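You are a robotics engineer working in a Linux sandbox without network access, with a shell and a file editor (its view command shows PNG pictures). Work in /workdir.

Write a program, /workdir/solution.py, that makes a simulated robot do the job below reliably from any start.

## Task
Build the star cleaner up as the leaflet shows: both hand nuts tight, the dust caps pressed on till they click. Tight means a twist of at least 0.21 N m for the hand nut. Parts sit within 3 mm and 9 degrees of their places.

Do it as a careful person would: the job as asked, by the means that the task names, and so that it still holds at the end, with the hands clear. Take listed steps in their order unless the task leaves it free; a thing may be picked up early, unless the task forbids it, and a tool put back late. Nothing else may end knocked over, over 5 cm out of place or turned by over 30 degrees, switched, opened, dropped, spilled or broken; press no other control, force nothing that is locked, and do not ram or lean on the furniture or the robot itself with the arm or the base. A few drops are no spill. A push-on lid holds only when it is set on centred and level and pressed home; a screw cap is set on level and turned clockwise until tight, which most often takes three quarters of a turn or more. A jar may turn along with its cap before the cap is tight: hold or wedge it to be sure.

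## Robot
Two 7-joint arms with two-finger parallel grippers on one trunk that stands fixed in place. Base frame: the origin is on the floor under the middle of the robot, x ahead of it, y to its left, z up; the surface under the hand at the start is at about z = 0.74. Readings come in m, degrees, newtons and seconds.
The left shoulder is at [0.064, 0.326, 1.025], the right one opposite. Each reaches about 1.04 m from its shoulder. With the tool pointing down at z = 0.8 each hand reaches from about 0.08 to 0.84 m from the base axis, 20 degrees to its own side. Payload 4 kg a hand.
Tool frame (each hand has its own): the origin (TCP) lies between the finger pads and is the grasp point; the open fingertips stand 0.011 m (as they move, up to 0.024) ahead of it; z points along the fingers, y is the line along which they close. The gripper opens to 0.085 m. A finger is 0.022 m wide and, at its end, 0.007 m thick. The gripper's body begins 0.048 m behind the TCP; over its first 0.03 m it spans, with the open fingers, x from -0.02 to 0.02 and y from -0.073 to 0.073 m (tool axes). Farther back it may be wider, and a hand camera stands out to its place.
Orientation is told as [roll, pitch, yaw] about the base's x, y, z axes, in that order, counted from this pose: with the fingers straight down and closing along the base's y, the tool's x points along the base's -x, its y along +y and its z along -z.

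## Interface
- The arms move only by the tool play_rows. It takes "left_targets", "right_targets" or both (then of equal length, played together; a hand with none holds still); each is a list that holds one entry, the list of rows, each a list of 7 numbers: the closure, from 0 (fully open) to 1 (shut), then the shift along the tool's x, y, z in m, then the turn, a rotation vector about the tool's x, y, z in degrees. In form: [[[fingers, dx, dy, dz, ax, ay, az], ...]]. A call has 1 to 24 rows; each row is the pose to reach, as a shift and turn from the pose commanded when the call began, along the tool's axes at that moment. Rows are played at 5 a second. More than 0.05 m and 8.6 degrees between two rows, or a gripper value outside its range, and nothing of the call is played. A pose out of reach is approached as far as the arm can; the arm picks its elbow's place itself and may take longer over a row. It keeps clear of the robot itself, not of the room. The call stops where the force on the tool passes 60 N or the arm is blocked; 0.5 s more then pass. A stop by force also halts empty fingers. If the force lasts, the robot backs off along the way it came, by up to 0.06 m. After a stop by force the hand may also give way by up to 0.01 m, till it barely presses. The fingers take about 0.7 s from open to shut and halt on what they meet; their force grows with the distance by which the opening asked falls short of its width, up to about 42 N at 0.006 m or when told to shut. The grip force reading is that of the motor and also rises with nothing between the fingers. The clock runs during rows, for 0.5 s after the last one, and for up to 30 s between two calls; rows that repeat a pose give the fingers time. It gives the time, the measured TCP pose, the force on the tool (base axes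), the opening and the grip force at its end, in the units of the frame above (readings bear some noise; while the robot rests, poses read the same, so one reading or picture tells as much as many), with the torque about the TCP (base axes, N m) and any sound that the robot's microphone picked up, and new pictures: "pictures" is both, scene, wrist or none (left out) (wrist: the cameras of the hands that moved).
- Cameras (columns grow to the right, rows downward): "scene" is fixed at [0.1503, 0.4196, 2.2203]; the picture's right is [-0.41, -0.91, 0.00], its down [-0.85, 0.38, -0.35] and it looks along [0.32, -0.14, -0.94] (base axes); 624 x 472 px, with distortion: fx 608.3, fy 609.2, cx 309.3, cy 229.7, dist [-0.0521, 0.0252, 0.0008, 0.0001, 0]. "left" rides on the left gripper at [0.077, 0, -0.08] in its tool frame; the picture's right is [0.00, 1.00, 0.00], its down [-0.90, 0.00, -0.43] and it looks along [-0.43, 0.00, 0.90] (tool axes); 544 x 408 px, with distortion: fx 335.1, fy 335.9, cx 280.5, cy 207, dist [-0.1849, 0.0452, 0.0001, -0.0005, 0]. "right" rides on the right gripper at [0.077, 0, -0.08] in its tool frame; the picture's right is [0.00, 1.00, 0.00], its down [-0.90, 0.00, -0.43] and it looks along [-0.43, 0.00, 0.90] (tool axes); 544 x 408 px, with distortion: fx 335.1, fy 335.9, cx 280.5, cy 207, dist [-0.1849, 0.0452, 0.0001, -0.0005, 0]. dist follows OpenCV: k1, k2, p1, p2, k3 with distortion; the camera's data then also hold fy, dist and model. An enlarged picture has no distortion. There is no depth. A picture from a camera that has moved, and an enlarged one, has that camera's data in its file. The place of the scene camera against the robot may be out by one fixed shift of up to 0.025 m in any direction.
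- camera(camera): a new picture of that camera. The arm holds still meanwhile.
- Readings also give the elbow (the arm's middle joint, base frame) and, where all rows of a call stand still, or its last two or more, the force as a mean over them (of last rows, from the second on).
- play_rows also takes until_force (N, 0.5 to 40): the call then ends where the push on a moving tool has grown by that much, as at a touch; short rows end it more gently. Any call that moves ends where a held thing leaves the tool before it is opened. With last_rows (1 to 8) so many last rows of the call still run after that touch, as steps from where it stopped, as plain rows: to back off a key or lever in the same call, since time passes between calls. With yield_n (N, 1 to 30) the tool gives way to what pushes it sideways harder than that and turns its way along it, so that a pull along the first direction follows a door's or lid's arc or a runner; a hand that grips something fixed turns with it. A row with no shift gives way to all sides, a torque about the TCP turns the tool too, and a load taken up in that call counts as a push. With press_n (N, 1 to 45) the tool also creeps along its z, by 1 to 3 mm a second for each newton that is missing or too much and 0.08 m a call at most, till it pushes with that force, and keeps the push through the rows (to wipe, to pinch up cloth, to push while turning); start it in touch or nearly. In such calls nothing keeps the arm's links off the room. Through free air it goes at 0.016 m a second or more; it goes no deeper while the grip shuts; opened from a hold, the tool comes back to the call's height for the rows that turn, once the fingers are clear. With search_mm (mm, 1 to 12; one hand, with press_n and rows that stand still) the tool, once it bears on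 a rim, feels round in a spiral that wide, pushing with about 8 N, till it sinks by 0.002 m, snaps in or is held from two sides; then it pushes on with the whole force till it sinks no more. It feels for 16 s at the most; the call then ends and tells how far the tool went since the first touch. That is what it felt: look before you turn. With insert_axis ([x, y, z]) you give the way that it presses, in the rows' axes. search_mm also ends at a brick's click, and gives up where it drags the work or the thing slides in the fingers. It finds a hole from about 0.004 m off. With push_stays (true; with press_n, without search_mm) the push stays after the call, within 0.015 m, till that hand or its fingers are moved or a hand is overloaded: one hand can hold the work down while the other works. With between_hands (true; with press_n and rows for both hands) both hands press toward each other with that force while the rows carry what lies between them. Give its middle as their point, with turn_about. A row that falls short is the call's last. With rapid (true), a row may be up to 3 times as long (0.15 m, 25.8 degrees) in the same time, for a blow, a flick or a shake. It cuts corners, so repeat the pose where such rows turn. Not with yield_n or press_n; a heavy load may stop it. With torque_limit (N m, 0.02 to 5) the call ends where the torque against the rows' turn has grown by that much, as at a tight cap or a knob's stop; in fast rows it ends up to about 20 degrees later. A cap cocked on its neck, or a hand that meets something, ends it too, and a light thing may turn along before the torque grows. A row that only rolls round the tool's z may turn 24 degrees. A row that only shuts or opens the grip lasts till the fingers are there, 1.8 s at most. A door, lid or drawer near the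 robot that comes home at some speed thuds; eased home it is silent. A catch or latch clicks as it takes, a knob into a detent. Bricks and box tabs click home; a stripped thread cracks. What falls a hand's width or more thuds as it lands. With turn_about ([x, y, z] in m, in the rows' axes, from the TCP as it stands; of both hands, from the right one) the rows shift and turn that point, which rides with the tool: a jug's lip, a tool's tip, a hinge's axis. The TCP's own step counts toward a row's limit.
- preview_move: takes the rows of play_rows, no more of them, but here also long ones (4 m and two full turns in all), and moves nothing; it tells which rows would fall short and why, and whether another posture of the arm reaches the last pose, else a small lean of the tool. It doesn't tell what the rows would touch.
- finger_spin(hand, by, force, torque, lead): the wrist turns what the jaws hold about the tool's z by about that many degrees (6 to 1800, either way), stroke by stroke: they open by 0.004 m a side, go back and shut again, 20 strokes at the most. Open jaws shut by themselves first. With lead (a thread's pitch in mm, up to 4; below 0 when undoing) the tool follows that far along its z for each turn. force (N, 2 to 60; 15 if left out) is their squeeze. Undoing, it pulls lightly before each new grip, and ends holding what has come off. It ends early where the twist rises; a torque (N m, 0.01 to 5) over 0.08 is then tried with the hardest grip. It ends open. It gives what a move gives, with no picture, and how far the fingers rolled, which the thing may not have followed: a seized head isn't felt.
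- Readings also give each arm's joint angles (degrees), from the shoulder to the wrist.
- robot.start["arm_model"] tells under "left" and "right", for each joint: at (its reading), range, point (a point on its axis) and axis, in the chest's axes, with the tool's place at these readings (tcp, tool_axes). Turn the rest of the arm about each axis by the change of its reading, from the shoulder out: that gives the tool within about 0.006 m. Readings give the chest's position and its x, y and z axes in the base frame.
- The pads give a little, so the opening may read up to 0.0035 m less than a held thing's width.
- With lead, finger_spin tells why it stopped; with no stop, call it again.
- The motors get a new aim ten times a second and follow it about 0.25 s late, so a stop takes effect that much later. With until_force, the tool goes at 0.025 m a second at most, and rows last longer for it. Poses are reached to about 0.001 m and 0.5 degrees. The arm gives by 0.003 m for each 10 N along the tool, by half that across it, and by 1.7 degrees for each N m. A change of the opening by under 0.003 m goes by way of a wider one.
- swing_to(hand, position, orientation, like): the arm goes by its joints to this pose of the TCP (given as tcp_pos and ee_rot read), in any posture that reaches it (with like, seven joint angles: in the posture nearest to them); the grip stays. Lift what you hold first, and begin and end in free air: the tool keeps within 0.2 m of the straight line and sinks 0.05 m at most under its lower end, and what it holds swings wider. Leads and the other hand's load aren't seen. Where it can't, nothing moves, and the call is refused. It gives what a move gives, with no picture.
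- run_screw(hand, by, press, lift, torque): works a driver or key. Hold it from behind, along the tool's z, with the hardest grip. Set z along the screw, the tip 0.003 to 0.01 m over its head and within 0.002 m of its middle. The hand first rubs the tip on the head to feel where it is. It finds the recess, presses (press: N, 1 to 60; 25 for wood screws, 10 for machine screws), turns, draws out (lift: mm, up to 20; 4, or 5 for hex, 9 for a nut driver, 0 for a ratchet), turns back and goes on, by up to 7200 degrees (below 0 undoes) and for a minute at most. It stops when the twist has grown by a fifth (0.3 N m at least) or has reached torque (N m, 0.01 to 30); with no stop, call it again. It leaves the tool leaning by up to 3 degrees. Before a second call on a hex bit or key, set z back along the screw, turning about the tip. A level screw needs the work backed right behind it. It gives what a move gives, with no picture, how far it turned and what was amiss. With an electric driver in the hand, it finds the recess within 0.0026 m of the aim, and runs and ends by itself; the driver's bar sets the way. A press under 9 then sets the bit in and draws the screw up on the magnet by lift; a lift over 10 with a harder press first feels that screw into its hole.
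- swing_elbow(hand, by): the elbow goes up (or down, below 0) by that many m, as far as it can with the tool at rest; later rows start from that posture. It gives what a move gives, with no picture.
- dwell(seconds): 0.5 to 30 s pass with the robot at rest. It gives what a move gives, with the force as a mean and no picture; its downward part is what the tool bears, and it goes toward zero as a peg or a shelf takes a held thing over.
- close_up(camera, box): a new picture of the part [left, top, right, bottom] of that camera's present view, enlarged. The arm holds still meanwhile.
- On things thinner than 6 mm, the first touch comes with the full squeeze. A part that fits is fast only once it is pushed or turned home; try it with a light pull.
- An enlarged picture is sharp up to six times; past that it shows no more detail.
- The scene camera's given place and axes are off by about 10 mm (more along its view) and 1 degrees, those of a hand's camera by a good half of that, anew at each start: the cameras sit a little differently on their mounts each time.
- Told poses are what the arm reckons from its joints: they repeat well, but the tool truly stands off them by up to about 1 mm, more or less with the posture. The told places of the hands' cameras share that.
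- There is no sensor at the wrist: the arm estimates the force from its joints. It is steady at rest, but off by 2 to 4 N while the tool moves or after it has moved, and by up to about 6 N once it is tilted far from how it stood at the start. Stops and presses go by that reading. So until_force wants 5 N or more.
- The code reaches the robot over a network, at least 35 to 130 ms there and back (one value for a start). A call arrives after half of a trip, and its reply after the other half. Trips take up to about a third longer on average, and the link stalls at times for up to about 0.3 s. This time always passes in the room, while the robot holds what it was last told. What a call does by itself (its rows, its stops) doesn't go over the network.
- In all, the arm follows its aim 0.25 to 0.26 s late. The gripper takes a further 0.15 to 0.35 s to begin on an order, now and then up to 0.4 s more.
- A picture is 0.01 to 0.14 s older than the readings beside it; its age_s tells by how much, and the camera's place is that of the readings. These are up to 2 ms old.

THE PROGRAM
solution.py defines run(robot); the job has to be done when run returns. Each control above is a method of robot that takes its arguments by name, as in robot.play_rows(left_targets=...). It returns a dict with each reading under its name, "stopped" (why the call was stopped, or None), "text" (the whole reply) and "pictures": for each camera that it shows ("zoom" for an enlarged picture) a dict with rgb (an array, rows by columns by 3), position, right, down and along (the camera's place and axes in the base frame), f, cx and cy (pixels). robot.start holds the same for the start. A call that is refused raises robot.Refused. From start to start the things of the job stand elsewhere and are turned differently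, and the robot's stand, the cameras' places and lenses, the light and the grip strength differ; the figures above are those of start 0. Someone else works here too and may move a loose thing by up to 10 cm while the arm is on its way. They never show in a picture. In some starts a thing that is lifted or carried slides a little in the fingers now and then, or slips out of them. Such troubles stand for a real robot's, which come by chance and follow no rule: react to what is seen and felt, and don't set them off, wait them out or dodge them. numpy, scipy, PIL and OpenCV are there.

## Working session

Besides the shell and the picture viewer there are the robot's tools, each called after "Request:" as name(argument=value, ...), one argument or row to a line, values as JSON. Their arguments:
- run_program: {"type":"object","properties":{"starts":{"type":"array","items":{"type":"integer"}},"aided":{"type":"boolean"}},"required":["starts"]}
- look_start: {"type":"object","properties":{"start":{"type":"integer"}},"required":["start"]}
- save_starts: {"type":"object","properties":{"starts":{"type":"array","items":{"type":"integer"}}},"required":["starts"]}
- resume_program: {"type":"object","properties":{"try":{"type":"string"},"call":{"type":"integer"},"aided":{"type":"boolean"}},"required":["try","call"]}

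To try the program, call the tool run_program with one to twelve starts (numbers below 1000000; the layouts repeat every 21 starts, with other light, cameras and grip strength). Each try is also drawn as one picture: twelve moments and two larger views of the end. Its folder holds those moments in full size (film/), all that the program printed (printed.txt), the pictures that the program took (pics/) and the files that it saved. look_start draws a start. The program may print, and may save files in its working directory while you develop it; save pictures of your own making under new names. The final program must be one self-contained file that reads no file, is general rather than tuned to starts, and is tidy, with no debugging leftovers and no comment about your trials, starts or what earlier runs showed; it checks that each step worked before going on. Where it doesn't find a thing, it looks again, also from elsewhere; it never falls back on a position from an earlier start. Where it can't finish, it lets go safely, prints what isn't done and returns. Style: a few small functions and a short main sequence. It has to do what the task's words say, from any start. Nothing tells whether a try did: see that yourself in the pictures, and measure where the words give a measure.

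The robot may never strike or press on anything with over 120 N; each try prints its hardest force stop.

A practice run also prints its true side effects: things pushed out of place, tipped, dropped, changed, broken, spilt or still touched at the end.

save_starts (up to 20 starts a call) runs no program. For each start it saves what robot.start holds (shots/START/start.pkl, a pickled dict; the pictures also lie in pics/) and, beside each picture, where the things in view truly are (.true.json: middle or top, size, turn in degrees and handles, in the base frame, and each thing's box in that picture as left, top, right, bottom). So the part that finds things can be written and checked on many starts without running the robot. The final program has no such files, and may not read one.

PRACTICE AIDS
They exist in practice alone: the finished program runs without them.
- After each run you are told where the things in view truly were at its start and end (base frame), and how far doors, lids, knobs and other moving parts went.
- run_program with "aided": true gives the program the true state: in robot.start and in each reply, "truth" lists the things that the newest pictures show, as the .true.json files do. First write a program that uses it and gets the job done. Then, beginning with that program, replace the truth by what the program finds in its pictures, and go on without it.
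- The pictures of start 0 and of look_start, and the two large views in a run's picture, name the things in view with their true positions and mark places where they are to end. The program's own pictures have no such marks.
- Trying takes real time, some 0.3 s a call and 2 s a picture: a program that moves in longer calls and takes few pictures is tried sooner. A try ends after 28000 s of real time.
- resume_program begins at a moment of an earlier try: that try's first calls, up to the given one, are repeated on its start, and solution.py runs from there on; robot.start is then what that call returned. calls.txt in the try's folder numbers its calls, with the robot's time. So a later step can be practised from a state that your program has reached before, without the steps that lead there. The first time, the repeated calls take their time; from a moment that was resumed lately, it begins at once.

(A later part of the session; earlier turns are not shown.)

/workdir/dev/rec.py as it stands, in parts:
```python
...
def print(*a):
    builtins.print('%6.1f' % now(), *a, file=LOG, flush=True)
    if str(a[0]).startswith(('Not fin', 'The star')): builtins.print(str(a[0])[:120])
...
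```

```bash
cd /workdir; for f in $(grep -l "did not close" runs/031_*/log.txt runs/035_*/log.txt); do echo == $f; grep -B4 -A5 "did not close" $f | cut -c1-260; done | head -90
```

```text
== runs/031_start126/log.txt
 347.9 > mount  spacer ring 0.033 0.794
 347.9 > pick  G(left spacer ring[0.4113, 0.1906, 0.74, 0.0] q0.93 yaw 165 lean 0 room 0.016 sh [0. 0. 0.] sc 0.0198)
 352.7   view 39 look_again left [0.412 0.191 0.846] [ -0.   0. 165.] [20.6, 25.8, -1.0, 116.1, 1.0, 37.8, -7.3]
 352.7 > take  G(left spacer ring[0.4126, 0.1914, 0.74, 0.0] q0.96 yaw 165 lean 0 room 0.016 sh [0. 0. 0.] sc 0.0198)
 361.5 Setback: the fingers did not close on the spacer ring.
 361.5 > recover  spacer ring [0.4126 0.1914 0.74   0.    ]
 364.9   view 40 overlook left [0.35  0.206 1.045] [  0.  25. 157.] [17.9, -15.5, -3.2, 124.8, -2.5, 45.7, 3.6]
 368.4   view 41 close_ups left [0.331 0.114 1.045] [  0.  25. 142.] [24.7, -10.4, -10.6, 121.3, -4.7, 44.2, 5.4]
 368.4   view 42 close_ups left [0.331 0.114 1.045] [  0.  25. 142.] [24.7, -10.4, -10.6, 121.3, -4.7, 44.2, 5.4]
 370.9   view 43 close_ups left [0.325 0.285 1.045] [  0.  25. 170.] [12.6, -23.1, 2.3, 129.1, 1.2, 48.9, -1.1]
== runs/031_start127/log.txt
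 226.5 > mount  spacer ring -0.033 0.78
 233.4 > pick  G(right spacer ring[0.4519, -0.2721, 0.74, 0.0] q0.97 yaw 195 lean 0 room 0.016 sh [0. 0. 0.] sc 0.0198)
 237.9   view 31 look_again right [ 0.452 -0.272  0.847] [   0.   -0. -165.] [-18.7, 33.9, -38.8, 111.5, 29.9, 45.2, -22.4]
 237.9 > take  G(right spacer ring[0.4518, -0.2726, 0.74, 0.0] q0.95 yaw 195 lean 0 room 0.016 sh [0. 0. 0.] sc 0.0198)
 246.6 Setback: the fingers did not close on the spacer ring.
 246.6 > recover  spacer ring [ 0.4518 -0.2726  0.74    0.    ]
 250.6   view 32 overlook right [ 0.386 -0.278  1.045] [  -0.   25. -171.] [-50.0, -18.9, -40.3, 122.8, -26.1, 49.8, 31.2]
 253.7   view 33 close_ups right [ 0.393 -0.335  1.045] [  0.  25. 180.] [-55.1, -16.8, -38.8, 122.1, -22.0, 48.3, 26.2]
 253.7   view 34 close_ups right [ 0.393 -0.335  1.045] [  0.  25. 180.] [-55.1, -16.8, -38.8, 122.1, -22.0, 48.3, 26.2]
 255.8   view 35 close_ups right [ 0.325 -0.268  1.045] [   0.   25. -166.] [-42.2, -28.3, -28.0, 128.2, -29.3, 57.2, 39.8]
== runs/031_start129/log.txt
 191.2 > pick  G(right spacer ring[0.7744, -0.0818, 0.74, 0.0] q0.97 yaw 195 lean 6 room 0.016 sh [0. 0. 0.] sc 0.0184) True
 200.6   view 28 look_again right [ 0.773 -0.082  0.848] [  -0.    7. -165.] [16.1, 76.0, -36.9, 12.6, 36.6, 87.1, -8.3]
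 200.6 > take  G(right spacer ring[0.7741, -0.0818, 0.74, 0.0] q0.96 yaw 195 lean 6 room 0.016 sh [0. 0. 0.] sc 0.0184)
 205.7   play right False {'until_force': 8} ["stopped in row 10 (right hand): the force on the tool changed by as much as was asked; the commanded pose now lies on the row's line, as far along as the tool got"] aim [ 0.7725 -0.0822  0.768 ] at [ 0.7743 -0.082
 211.0 Setback: the fingers did not close on the spacer ring.
 211.0 > recover  spacer ring [ 0.7741 -0.0818  0.74    0.    ]
 214.5   view 29 overlook right [ 0.685 -0.094  1.044] [   0.   25. -159.] [0.0, 38.7, -42.1, 66.2, 33.6, 60.1, -20.3]
 218.7   view 30 close_ups right [ 0.704 -0.248  1.045] [   0.   25. -173.] [-14.2, 35.5, -40.2, 70.7, 30.5, 57.5, -19.4]
 218.7   view 31 close_ups right [ 0.704 -0.248  1.045] [   0.   25. -173.] [-14.2, 35.5, -40.2, 70.7, 30.5, 57.5, -19.4]
 221.0   view 32 close_ups right [ 0.594 -0.164  1.045] [   0.   25. -163.] [-14.3, 24.6, -46.6, 89.2, 28.0, 50.7, -22.2]
== runs/035_start147/log.txt
 624.7 > mount  spacer ring 0.033 0.8500000000000001
 624.7 > pick  G(right spacer ring[0.7374, -0.1885, 0.74, 0.0] q0.85 yaw 195 lean 0 room 0.016 sh [0. 0. 0.] sc 0.0199) True
 637.9   view 65 look_again right [ 0.738 -0.189  0.847] [   0.   -0. -165.] [7.6, 66.5, -17.4, 32.1, 16.1, 82.9, -1.8]
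 637.9 > take  G(right spacer ring[0.7377, -0.1881, 0.74, 0.0] q0.89 yaw 195 lean 0 room 0.016 sh [0. 0. 0.] sc 0.0199)
 647.2 Setback: the fingers did not close on the spacer ring.
 647.2 > recover  spacer ring [ 0.7377 -0.1881  0.74    0.    ]
 650.6   view 66 overlook right [ 0.672 -0.196  1.045] [   0.   25. -168.] [-0.1, 28.5, -20.5, 76.3, 14.5, 52.1, -10.5]
 654.4   view 67 close_ups right [ 0.668 -0.38   1.045] [ -0.  25. 175.] [-14.5, 25.6, -15.2, 80.1, 9.8, 50.2, -7.3]
 654.4   view 68 close_ups right [ 0.668 -0.38   1.045] [ -0.  25. 175.] [-14.5, 25.6, -15.2, 80.1, 9.8, 50.2, -7.3]
 657.1   view 69 close_ups right [ 0.501 -0.268  1.045] [   0.   25. -172.] [-13.2, 4.2, -22.4, 108.4, 3.0, 42.7, -2.8]
== runs/035_start155/log.txt
 628.6 > mount  hand nut 0.1 0.878
 635.0 > pick  G(left hand nut[0.5611, 0.0061, 0.74, 10.625] q0.94 yaw 33 lean 0 room 0.016 sh [0. 0. 0.] sc 0.0172)
 642.1   view 68 look_again left [0.562 0.007 0.847] [-0.  0. 34.] [13.2, 56.6, -44.1, 67.3, 38.0, 70.0, 90.3]
 642.1 > take  G(left hand nut[0.5594, 0.0049, 0.74, 9.8011] q0.96 yaw 32 lean 0 room 0.016 sh [0. 0. 0.] sc 0.0171)
 651.8 Setback: the fingers did not close on the hand nut.
 651.8 > recover  hand nut [0.5594 0.0049 0.74   9.8011]
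 657.5   view 69 overlook left [0.5   0.025 1.045] [  0.  25. 145.] [18.0, 16.6, -21.7, 93.8, 9.9, 46.3, -7.9]
 666.5   view 70 close_ups right [ 0.515 -0.147  1.045] [   0.   25. -158.] [-18.4, 14.6, -49.9, 101.3, 19.5, 45.3, -16.9]
 666.5   view 71 close_ups right [ 0.515 -0.147  1.045] [   0.   25. -158.] [-18.4, 14.6, -49.9, 101.3, 19.5, 45.3, -16.9]
 669.2   view 72 close_ups right [ 0.33  -0.134  1.045] [   0.   25. -144.] [-22.7, -17.8, -41.2, 122.0, -24.6, 49.3, 29.1]
```

```bash
cd /workdir; cp -r src dev/src_035; cat src/*.py > solution.py; python3 -c "import solution"; grep -n "print(\|open(" solution.py; wc -l solution.py
```

```text
1293:            print(f"Setback: {setback}.")
1317:        print("The star cleaner is built.")
1319:        print(f"Not finished: {trouble}. Not yet in place:", ", ".join(kind.name for kind, _, _ in steps))
1321 solution.py
```

Request:
run_program(
  starts=[11,12,13,14,15,16,17,18,19,20],
)

```text
start 11: the program ran to its end; ended at 1351 s after 500 calls; force stops 0; side effects: none; picture: runs/036_start11/film.png
truly, at the start (base frame, m): orange star wheel middle [0.442, 0.178, 0.747], turned -49.0 degrees; spacer ring middle [0.567, 0.013, 0.747], turned -141.0 degrees; blue star wheel middle [0.404, -0.261, 0.747], turned -92.0 degrees; spacer ring middle [0.592, -0.044, 0.747], turned -8.0 degrees; orange star wheel middle [0.363, -0.018, 0.747], turned -102.0 degrees; spacer ring middle [0.438, -0.137, 0.747], turned 30.0 degrees; blue star wheel middle [0.872, -0.389, 0.747], turned -111.0 degrees; spacer ring middle [0.541, -0.087, 0.747], turned 74.0 degrees; orange star wheel middle [0.58, 0.327, 0.747], turned -150.0 degrees; spacer ring middle [0.628, -0.263, 0.747], turned 31.0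 degrees; blue star wheel middle [0.627, -0.401, 0.747], turned 178.0 degrees; spacer ring middle [0.695, -0.552, 0.747], turned -18.0 degrees; bridge bar middle [0.67, 0.166, 0.746], turned 37.0 degrees; hand nut middle [0.779, -0.531, 0.749], turned 158.0 degrees; dust cap middle [0.725, -0.481, 0.749], turned 116.0 degrees; hand nut middle [0.726, -0.255, 0.749], turned -155.0 degrees
truly, at the end (base frame, m): orange star wheel middle [0.674, -0.036, 0.815], turned -30.0 degrees; blue star wheel middle [0.674, -0.102, 0.829], turned -30.0 degrees; orange star wheel middle [0.674, -0.037, 0.787], turned -90.0 degrees; blue star wheel middle [0.674, -0.103, 0.857], turned -30.0 degrees; orange star wheel middle [0.674, -0.037, 0.843], turned -91.0 degrees; blue star wheel middle [0.674, -0.103, 0.801], turned -90.0 degrees; bridge bar middle [0.675, -0.07, 0.872], turned 90.0 degrees; hand nut middle [0.674, -0.17, 0.887], turned -146.0 degrees; dust cap middle [0.674, -0.037, 0.887], turned -116.0 degrees; hand nut middle [0.674, 0.03, 0.887], turned -145.0 degrees; dust cap middle [0.674, -0.103, 0.887], turned -157.0 degrees
Setback: the fingers did not close on the orange star wheel.
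Setback: the orange star wheel slipped out of the fingers.
Setback: the dust cap slipped out of the fingers.
The star cleaner is built.

start 12: the program ran to its end; ended at 1276 s after 471 calls; force stops 0; side effects: none; picture: runs/036_start12/film.png
truly, at the start (base frame, m): orange star wheel middle [0.839, 0.213, 0.747], turned 124.0 degrees; spacer ring middle [0.419, 0.078, 0.747], turned 90.0 degrees; blue star wheel middle [0.431, -0.326, 0.747], turned -10.0 degrees; spacer ring middle [0.52, 0.051, 0.747], turned -6.0 degrees; orange star wheel middle [0.671, 0.091, 0.747], turned -103.0 degrees; spacer ring middle [0.756, 0.098, 0.747], turned 95.0 degrees; blue star wheel middle [0.583, -0.322, 0.747], turned 23.0 degrees; spacer ring middle [0.408, -0.16, 0.747], turned -150.0 degrees; orange star wheel middle [0.474, 0.243, 0.747], turned 102.0 degrees; spacer ring middle [0.557, -0.164, 0.747], turned 115.0 degrees; blue star wheel middle [0.88, -0.429, 0.747], turned 30.0 degrees; spacer ring middle [0.561, -0.549, 0.747], turned 172.0 degrees; bridge bar middle [0.639, 0.306, 0.746], turned -67.0 degrees; hand nut middle [0.787, -0.113, 0.749], turned 85.0 degrees; dust cap middle [0.71, -0.412, 0.749], turned 79.0 degrees; hand nut middle [0.72, -0.268, 0.749], turned 36.0 degrees
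truly, at the end (base frame, m): orange star wheel middle [0.674, -0.086, 0.843], turned 150.0 degrees; blue star wheel middle [0.674, -0.153, 0.801], turned 90.0 degrees; orange star wheel middle [0.674, -0.087, 0.787], turned -30.0 degrees; blue star wheel middle [0.674, -0.153, 0.829], turned 90.0 degrees; orange star wheel middle [0.674, -0.087, 0.815], turned 150.0 degrees; blue star wheel middle [0.674, -0.153, 0.857], turned 89.0 degrees; bridge bar middle [0.675, -0.12, 0.872], turned 90.0 degrees; hand nut middle [0.674, -0.22, 0.887], turned 124.0 degrees; dust cap middle [0.674, -0.153, 0.887], turned 169.0 degrees; hand nut middle [0.674, -0.02, 0.887], turned 170.0 degrees; dust cap middle [0.674, -0.087, 0.887], turned 65.0 degrees
Setback: the hand nut slipped out of the fingers.
The star cleaner is built.

start 13: the program ran to its end; ended at 1212 s after 410 calls; force stops 0; side effects: none; picture: runs/036_start13/film.png
truly, at the start (base frame, m): orange star wheel middle [0.467, 0.272, 0.747], turned -108.0 degrees; spacer ring middle [0.53, 0.027, 0.747], turned -72.0 degrees; blue star wheel middle [0.732, -0.464, 0.747], turned -8.0 degrees; spacer ring middle [0.484, 0.181, 0.747], turned -7.0 degrees; orange star wheel middle [0.668, 0.177, 0.747], turned 122.0 degrees; spacer ring middle [0.644, -0.225, 0.747], turned 132.0 degrees; blue star wheel middle [0.754, -0.173, 0.747], turned 103.0 degrees; spacer ring middle [0.385, -0.071, 0.747], turned -82.0 degrees; orange star wheel middle [0.623, 0.349, 0.747], turned 61.0 degrees; spacer ring middle [0.59, -0.008, 0.747], turned 25.0 degrees; blue star wheel middle [0.615, -0.335, 0.747], turned -2.0 degrees; spacer ring middle [0.527, 0.128, 0.747], turned 78.0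 degrees; bridge bar middle [0.837, 0.386, 0.746], turned 74.0 degrees; hand nut middle [0.756, -0.006, 0.749], turned 34.0 degrees; dust cap middle [0.558, -0.126, 0.749], turned -178.0 degrees; hand nut middle [0.447, -0.238, 0.749], turned 22.0 degrees
truly, at the end (base frame, m): orange star wheel middle [0.674, 0.013, 0.815], turned 150.0 degrees; blue star wheel middle [0.674, -0.053, 0.801], turned 90.0 degrees; orange star wheel middle [0.674, 0.013, 0.843], turned 30.0 degrees; blue star wheel middle [0.674, -0.053, 0.857], turned -150.0 degrees; orange star wheel middle [0.674, 0.013, 0.787], turned -30.0 degrees; blue star wheel middle [0.674, -0.053, 0.829], turned 90.0 degrees; bridge bar middle [0.674, -0.02, 0.872], turned 90.0 degrees; hand nut middle [0.674, 0.08, 0.887], turned -7.0 degrees; dust cap middle [0.674, 0.013, 0.887], turned 137.0 degrees; hand nut middle [0.674, -0.12, 0.887], turned 83.0 degrees; dust cap middle [0.674, -0.053, 0.887], turned -163.0 degrees
The star cleaner is built.

start 14: the program ran to its end; ended at 1240 s after 435 calls; force stops 0; side effects: none; picture: runs/036_start14/film.png
truly, at the start (base frame, m): orange star wheel middle [0.5, 0.146, 0.747], turned -82.0 degrees; spacer ring middle [0.516, 0.045, 0.747], turned -124.0 degrees; blue star wheel middle [0.633, -0.268, 0.747], turned -13.0 degrees; spacer ring middle [0.669, 0.325, 0.747], turned -60.0 degrees; orange star wheel middle [0.671, 0.162, 0.747], turned -30.0 degrees; spacer ring middle [0.546, -0.192, 0.747], turned 99.0 degrees; blue star wheel middle [0.785, -0.393, 0.747], turned -164.0 degrees; spacer ring middle [0.404, 0.077, 0.747], turned -29.0 degrees; orange star wheel middle [0.569, 0.356, 0.747], turned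 148.0 degrees; spacer ring middle [0.471, -0.137, 0.747], turned 12.0 degrees; blue star wheel middle [0.474, -0.28, 0.747], turned 161.0 degrees; spacer ring middle [0.466, -0.031, 0.747], turned 64.0 degrees; bridge bar middle [0.867, 0.361, 0.746], turned 125.0 degrees; hand nut middle [0.775, -0.22, 0.749], turned -41.0 degrees; dust cap middle [0.783, -0.296, 0.749], turned -127.0 degrees; hand nut middle [0.582, -0.402, 0.749], turned 159.0 degrees
truly, at the end (base frame, m): orange star wheel middle [0.674, 0.013, 0.815], turned -150.0 degrees; blue star wheel middle [0.674, -0.053, 0.857], turned 90.0 degrees; orange star wheel middle [0.674, 0.013, 0.843], turned 150.0 degrees; spacer ring middle [0.674, -0.052, 0.787], turned 110.0 degrees; blue star wheel middle [0.674, -0.053, 0.801], turned -90.0 degrees; orange star wheel middle [0.674, 0.013, 0.787], turned 30.0 degrees; spacer ring middle [0.674, -0.052, 0.815], turned 64.0 degrees; blue star wheel middle [0.674, -0.052, 0.829], turned -90.0 degrees; bridge bar middle [0.674, -0.02, 0.872], turned -90.0 degrees; hand nut middle [0.674, 0.08, 0.887], turned -99.0 degrees; dust cap middle [0.674, 0.013, 0.887], turned -122.0 degrees; hand nut middle [0.674, -0.12, 0.887], turned -143.0 degrees; dust cap middle [0.674, -0.053, 0.887], turned -166.0 degrees
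Setback: the fingers did not close on the spacer ring.
The star cleaner is built.

start 15: the program ran to its end; ended at 1303 s after 427 calls; force stops 0; side effects: none; picture: runs/036_start15/film.png
truly, at the start (base frame, m): orange star wheel middle [0.412, 0.21, 0.747], turned 9.0 degrees; spacer ring middle [0.767, 0.148, 0.747], turned 169.0 degrees; blue star wheel middle [0.482, -0.342, 0.747], turned -67.0 degrees; spacer ring middle [0.59, 0.056, 0.747], turned 3.0 degrees; orange star wheel middle [0.605, 0.201, 0.747], turned 58.0 degrees; spacer ring middle [0.769, -0.109, 0.747], turned -107.0 degrees; blue star wheel middle [0.64, -0.22, 0.747], turned -77.0 degrees; spacer ring middle [0.474, 0.069, 0.747], turned -53.0 degrees; orange star wheel middle [0.596, 0.344, 0.747], turned -2.0 degrees; spacer ring middle [0.494, -0.036, 0.747], turned 153.0 degrees; blue star wheel middle [0.699, -0.347, 0.747], turned -21.0 degrees; spacer ring middle [0.774, -0.253, 0.747], turned 89.0 degrees; bridge bar middle [0.802, 0.312, 0.746], turned 109.0 degrees; hand nut middle [0.859, -0.423, 0.749], turned 154.0 degrees; dust cap middle [0.69, -0.495, 0.749], turned -35.0 degrees; hand nut middle [0.374, -0.184, 0.749], turned 170.0 degrees
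truly, at the end (base frame, m): orange star wheel middle [0.674, 0.013, 0.843], turned -90.0 degrees; blue star wheel middle [0.674, -0.053, 0.801], turned 32.0 degrees; orange star wheel middle [0.674, 0.014, 0.815], turned -30.0 degrees; blue star wheel middle [0.674, -0.053, 0.857], turned 30.0 degrees; orange star wheel middle [0.674, 0.013, 0.787], turned -90.0 degrees; blue star wheel middle [0.674, -0.052, 0.829], turned 90.0 degrees; bridge bar middle [0.675, -0.019, 0.872], turned -90.0 degrees; hand nut middle [0.674, -0.12, 0.887], turned -146.0 degrees; dust cap middle [0.674, -0.053, 0.887], turned 70.0 degrees; hand nut middle [0.674, 0.08, 0.887], turned 129.0 degrees; dust cap middle [0.674, 0.013, 0.887], turned 117.0 degrees
The star cleaner is built.

start 16: the program ran to its end; ended at 1529 s after 582 calls; force stops 0; side effects: none; picture: runs/036_start16/film.png
truly, at the start (base frame, m): orange star wheel middle [0.431, 0.18, 0.747], turned 76.0 degrees; spacer ring middle [0.436, -0.006, 0.747], turned 152.0 degrees; blue star wheel middle [0.732, -0.492, 0.747], turned 69.0 degrees; spacer ring middle [0.376, -0.092, 0.747], turned 121.0 degrees; orange star wheel middle [0.659, 0.212, 0.747], turned -136.0 degrees; spacer ring middle [0.536, 0.125, 0.747], turned 10.0 degrees; blue star wheel middle [0.536, -0.09, 0.747], turned 12.0 degrees; spacer ring middle [0.788, -0.167, 0.747], turned 67.0 degrees; orange star wheel middle [0.518, 0.365, 0.747], turned 28.0 degrees; spacer ring middle [0.778, -0.06, 0.747], turned -116.0 degrees; blue star wheel middle [0.458, -0.351, 0.747], turned -19.0 degrees; spacer ring middle [0.579, -0.293, 0.747], turned -21.0 degrees; bridge bar middle [0.796, 0.335, 0.746],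 turned -172.0 degrees; hand nut middle [0.501, -0.447, 0.749], turned 35.0 degrees; dust cap middle [0.559, -0.214, 0.749], turned 91.0 degrees; hand nut middle [0.699, -0.289, 0.749], turned -20.0 degrees
truly, at the end (base frame, m): orange star wheel middle [0.674, 0.013, 0.843], turned 30.0 degrees; blue star wheel middle [0.674, -0.053, 0.801], turned 150.0 degrees; spacer ring middle [0.674, -0.052, 0.843], turned -18.0 degrees; orange star wheel middle [0.674, 0.013, 0.815], turned 150.0 degrees; blue star wheel middle [0.674, -0.052, 0.857], turned 30.0 degrees; orange star wheel middle [0.674, 0.013, 0.787], turned -90.0 degrees; blue star wheel middle [0.674, -0.052, 0.829], turned 90.0 degrees; bridge bar middle [0.675, -0.019, 0.872], turned -90.0 degrees; hand nut middle [0.674, -0.12, 0.887], turned 127.0 degrees; dust cap middle [0.674, 0.013, 0.887], turned 43.0 degrees; hand nut middle [0.674, 0.08, 0.887], turned -99.0 degrees; dust cap middle [0.674, -0.053, 0.887], turned -176.0 degrees
Setback: the spacer ring slipped out of the fingers.
The star cleaner is built.

start 17: the program ran to its end; ended at 1228 s after 440 calls; force stops 0; side effects: none; picture: runs/036_start17/film.png
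truly, at the start (base frame, m): orange star wheel middle [0.438, 0.175, 0.747], turned 66.0 degrees; spacer ring middle [0.529, 0.078, 0.747], turned 9.0 degrees; blue star wheel middle [0.394, -0.207, 0.747], turned 20.0 degrees; spacer ring middle [0.641, -0.266, 0.747], turned 105.0 degrees; orange star wheel middle [0.642, 0.18, 0.747], turned -46.0 degrees; spacer ring middle [0.563, -0.032, 0.747], turned 114.0 degrees; blue star wheel middle [0.736, -0.308, 0.747], turned -178.0 degrees; spacer ring middle [0.766, -0.01, 0.747], turned 126.0 degrees; orange star wheel middle [0.628, 0.334, 0.747], turned -132.0 degrees; spacer ring middle [0.44, 0.061, 0.747], turned 43.0 degrees; blue star wheel middle [0.536, -0.485, 0.747], turned 67.0 degrees; spacer ring middle [0.77, -0.087, 0.747], turned -17.0 degrees; bridge bar middle [0.763, 0.183, 0.746], turned -86.0 degrees; hand nut middle [0.848, -0.451, 0.749], turned -148.0 degrees; dust cap middle [0.641, -0.377, 0.749], turned -118.0 degrees; hand nut middle [0.514, -0.215, 0.749], turned -178.0 degrees
truly, at the end (base frame, m): orange star wheel middle [0.674, -0.037, 0.787], turned 90.0 degrees; blue star wheel middle [0.674, -0.102, 0.857], turned 90.0 degrees; orange star wheel middle [0.674, -0.036, 0.843], turned -31.0 degrees; blue star wheel middle [0.674, -0.103, 0.829], turned -90.0 degrees; orange star wheel middle [0.674, -0.037, 0.815], turned -90.0 degrees; blue star wheel middle [0.674, -0.103, 0.801], turned 149.0 degrees; spacer ring middle [0.674, -0.036, 0.857], turned 73.0 degrees; bridge bar middle [0.674, -0.07, 0.872], turned 90.0 degrees; hand nut middle [0.674, -0.17, 0.887], turned -102.0 degrees; dust cap middle [0.674, -0.103, 0.887], turned -28.0 degrees; hand nut middle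 [0.674, 0.03, 0.887], turned 125.0 degrees; dust cap middle [0.674, -0.037, 0.887], turned 9.0 degrees
Setback: the fingers did not close on the spacer ring.
The star cleaner is built.

start 18: the program ran to its end; ended at 1302 s after 445 calls; force stops 0; side effects: none; picture: runs/036_start18/film.png
truly, at the start (base frame, m): orange star wheel middle [0.558, 0.307, 0.747], turned -79.0 degrees; spacer ring middle [0.696, 0.462, 0.747], turned -125.0 degrees; blue star wheel middle [0.551, -0.092, 0.747], turned 2.0 degrees; spacer ring middle [0.65, 0.32, 0.747], turned -39.0 degrees; orange star wheel middle [0.557, 0.479, 0.747], turned 16.0 degrees; spacer ring middle [0.437, -0.015, 0.747], turned -122.0 degrees; blue star wheel middle [0.693, -0.384, 0.747], turned -94.0 degrees; spacer ring middle [0.569, 0.144, 0.747], turned 14.0 degrees; orange star wheel middle [0.47, 0.123, 0.747], turned -149.0 degrees; spacer ring middle [0.568, -0.273, 0.747], turned -136.0 degrees; blue star wheel middle [0.653, -0.251, 0.747], turned 84.0 degrees; spacer ring middle [0.652, -0.106, 0.747], turned 48.0 degrees; bridge bar middle [0.764, 0.37, 0.746], turned -87.0 degrees; hand nut middle [0.838, -0.21, 0.749], turned -163.0 degrees; dust cap middle [0.731, -0.225, 0.749], turned -84.0 degrees; hand nut middle [0.762, 0.0, 0.749], turned -147.0 degrees
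truly, at the end (base frame, m): orange star wheel middle [0.674, 0.113, 0.815], turned -151.0 degrees; blue star wheel middle [0.674, 0.047, 0.801], turned -30.0 degrees; orange star wheel middle [0.674, 0.113, 0.787], turned -90.0 degrees; blue star wheel middle [0.674, 0.047, 0.857], turned -90.0 degrees; orange star wheel middle [0.674, 0.113, 0.843], turned 150.0 degrees; spacer ring middle [0.674, 0.113, 0.857], turned -162.0 degrees; blue star wheel middle [0.674, 0.047, 0.829], turned 30.0 degrees; bridge bar middle [0.675, 0.08, 0.872], turned 90.0 degrees; hand nut middle [0.674, -0.02, 0.887], turned -99.0 degrees; dust cap middle [0.674, 0.047, 0.887], turned -122.0 degrees; hand nut middle [0.674, 0.18, 0.887], turned 125.0 degrees; dust cap middle [0.674, 0.113, 0.887], turned -125.0 degrees
The star cleaner is built.

start 19: the program ran to its end; ended at 1227 s after 419 calls; force stops 0; side effects: none; picture: runs/036_start19/film.png
truly, at the start (base frame, m): orange star wheel middle [0.518, 0.285, 0.747], turned -47.0 degrees; spacer ring middle [0.529, 0.033, 0.747], turned -49.0 degrees; blue star wheel middle [0.431, -0.243, 0.747], turned 109.0 degrees; spacer ring middle [0.683, 0.158, 0.747], turned 80.0 degrees; orange star wheel middle [0.537, 0.139, 0.747], turned -66.0 degrees; spacer ring middle [0.519, -0.15, 0.747], turned -33.0 degrees; blue star wheel middle [0.732, -0.26, 0.747], turned 107.0 degrees; spacer ring middle [0.778, -0.119, 0.747], turned 84.0 degrees; orange star wheel middle [0.564, 0.422, 0.747], turned 18.0 degrees; spacer ring middle [0.52, -0.312, 0.747], turned -24.0 degrees; blue star wheel middle [0.719, -0.463, 0.747], turned 83.0 degrees; spacer ring middle [0.635, -0.207, 0.747],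 turned -165.0 degrees; bridge bar middle [0.783, 0.262, 0.746], turned -89.0 degrees; hand nut middle [0.797, -0.372, 0.749], turned -146.0 degrees; dust cap middle [0.78, -0.02, 0.749], turned -115.0 degrees; hand nut middle [0.471, -0.053, 0.749], turned 116.0 degrees
truly, at the end (base frame, m): orange star wheel middle [0.674, 0.013, 0.815], turned -151.0 degrees; blue star wheel middle [0.674, -0.053, 0.857], turned -150.0 degrees; orange star wheel middle [0.674, 0.013, 0.843], turned -150.0 degrees; blue star wheel middle [0.674, -0.053, 0.829], turned -150.0 degrees; spacer ring middle [0.674, 0.012, 0.857], turned 63.0 degrees; orange star wheel middle [0.674, 0.013, 0.787], turned -90.0 degrees; blue star wheel middle [0.674, -0.053, 0.801], turned -150.0 degrees; bridge bar middle [0.674, -0.02, 0.872], turned 90.0 degrees; hand nut middle [0.674, -0.12, 0.887], turned -99.0 degrees; dust cap middle [0.674, 0.013, 0.887], turned -68.0 degrees; hand nut middle [0.674, 0.08, 0.887], turned 34.0 degrees; dust cap middle [0.674, -0.053, 0.887], turned -53.0 degrees
The star cleaner is built.

start 20: the program ran to its end; ended at 1303 s after 458 calls; force stops 0; side effects: none; picture: runs/036_start20/film.png
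truly, at the start (base frame, m): orange star wheel middle [0.507, 0.175, 0.747], turned 71.0 degrees; spacer ring middle [0.54, -0.125, 0.747], turned -85.0 degrees; blue star wheel middle [0.328, -0.156, 0.747], turned 136.0 degrees; spacer ring middle [0.517, -0.243, 0.747], turned -86.0 degrees; orange star wheel middle [0.669, 0.159, 0.747], turned -58.0 degrees; spacer ring middle [0.554, 0.005, 0.747], turned 165.0 degrees; blue star wheel middle [0.783, -0.353, 0.747], turned 176.0 degrees; spacer ring middle [0.499, 0.014, 0.747], turned -157.0 degrees; orange star wheel middle [0.555, 0.379, 0.747], turned 90.0 degrees; spacer ring middle [0.78, 0.054, 0.747], turned -29.0 degrees; blue star wheel middle [0.658, -0.301, 0.747], turned 6.0 degrees; spacer ring middle [0.456, -0.102, 0.747], turned 108.0 degrees; bridge bar middle [0.806, 0.341, 0.746], turned -87.0 degrees; hand nut middle [0.753, -0.23, 0.749], turned -173.0 degrees; dust cap middle [0.434, -0.262, 0.749], turned 173.0 degrees; hand nut middle [0.674, -0.52, 0.749], turned -145.0 degrees
truly, at the end (base frame, m): orange star wheel middle [0.674, 0.013, 0.815], turned -28.0 degrees; blue star wheel middle [0.674, -0.053, 0.857], turned 150.0 degrees; orange star wheel middle [0.674, 0.013, 0.843], turned 150.0 degrees; spacer ring middle [0.674, 0.013, 0.829], turned 135.0 degrees; blue star wheel middle [0.674, -0.052, 0.801], turned -90.0 degrees; spacer ring middle [0.673, 0.013, 0.801], turned 146.0 degrees; orange star wheel middle [0.674, 0.014, 0.787], turned -30.0 degrees; blue star wheel middle [0.674, -0.053, 0.829], turned 90.0 degrees; spacer ring middle [0.675, -0.053, 0.843], turned 179.0 degrees; bridge bar middle [0.674, -0.019, 0.872], turned 90.0 degrees; hand nut middle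 [0.674, 0.08, 0.887], turned 123.0 degrees; dust cap middle [0.674, -0.053, 0.887], turned -112.0 degrees; hand nut middle [0.674, -0.12, 0.887], turned -99.0 degrees; dust cap middle [0.674, 0.013, 0.887], turned -25.0 degrees
Setback: the blue star wheel slipped out of the fingers.
Setback: the blue star wheel slipped out of the fingers.
The star cleaner is built.
```

```bash
cd /workdir; ls runs/036_start11/film; python3 - <<'E'
from PIL import Image
im=Image.open('/workdir/runs/036_start11/film.png'); print(im.size)
E
```

```text
00_0s.png
01_44s.png
02_76s.png
03_150s.png
04_217s.png
05_301s.png
06_381s.png
07_528s.png
08_722s.png
09_1068s.png
10_1204s.png
11_1351s.png
(1280, 1000)
```

View /workdir/runs/036_start11/film.png

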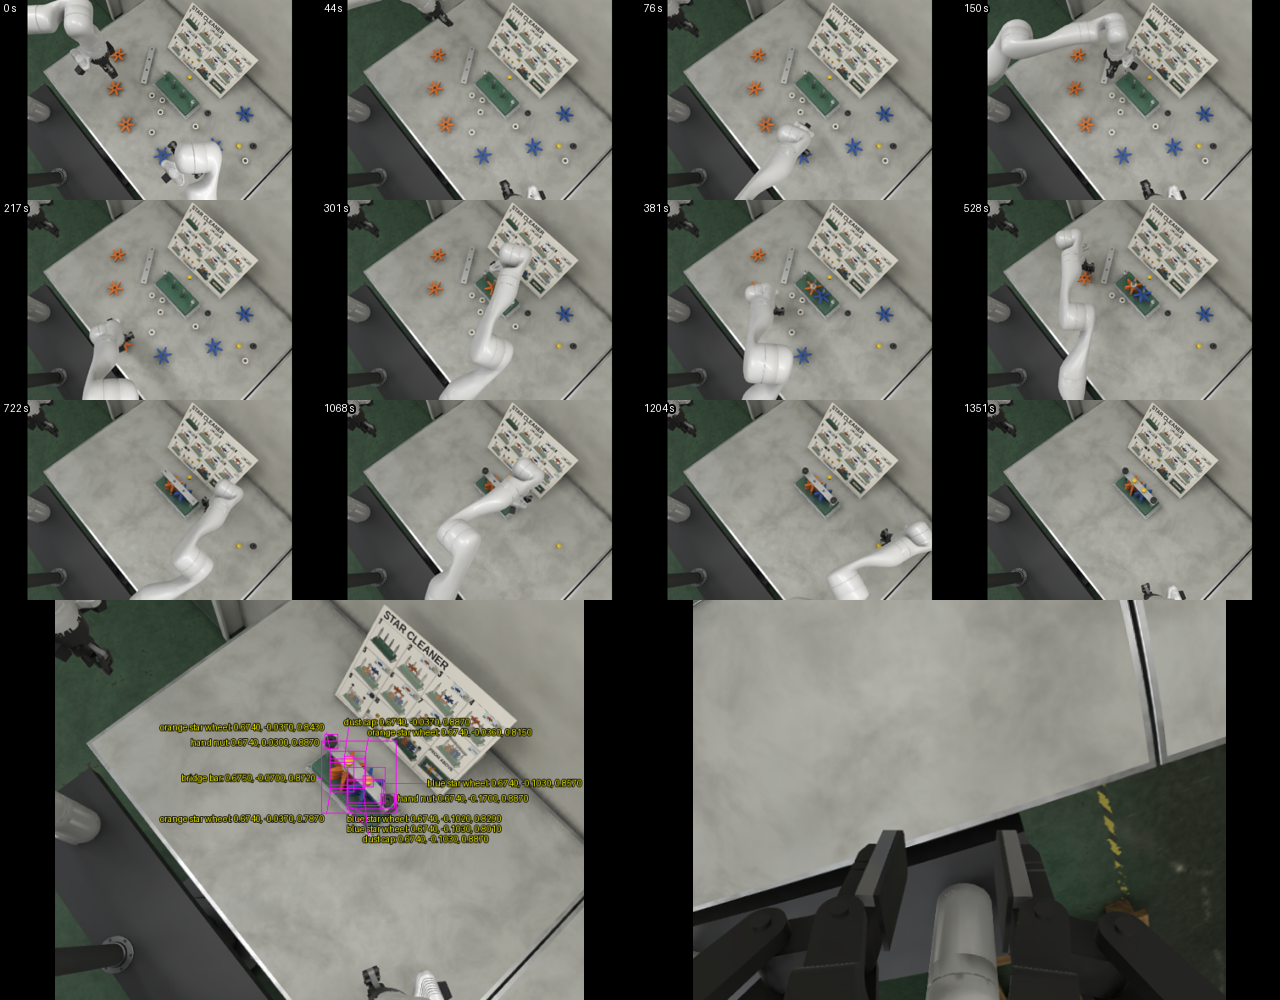

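```bash
cd /workdir && cat src/*.py | cmp - solution.py && echo "same as src" ; wc -l solution.py; python3 -m py_compile solution.py && echo compiles; grep -nE "open\(|truth|pickle|imwrite|\.save\(|np\.load" solution.py; for n in 11 12 13 14 15 16 17 18 19 20; do echo "== $n"; cat runs/036_start$n/printed.txt; done
```

```text
same as src
1321 solution.py
compiles
== 11
Setback: the fingers did not close on the orange star wheel.
Setback: the orange star wheel slipped out of the fingers.
Setback: the dust cap slipped out of the fingers.
The star cleaner is built.
== 12
Setback: the hand nut slipped out of the fingers.
The star cleaner is built.
== 13
The star cleaner is built.
== 14
Setback: the fingers did not close on the spacer ring.
The star cleaner is built.
== 15
The star cleaner is built.
== 16
Setback: the spacer ring slipped out of the fingers.
The star cleaner is built.
== 17
Setback: the fingers did not close on the spacer ring.
The star cleaner is built.
== 18
The star cleaner is built.
== 19
The star cleaner is built.
== 20
Setback: the blue star wheel slipped out of the fingers.
Setback: the blue star wheel slipped out of the fingers.
The star cleaner is built.
```

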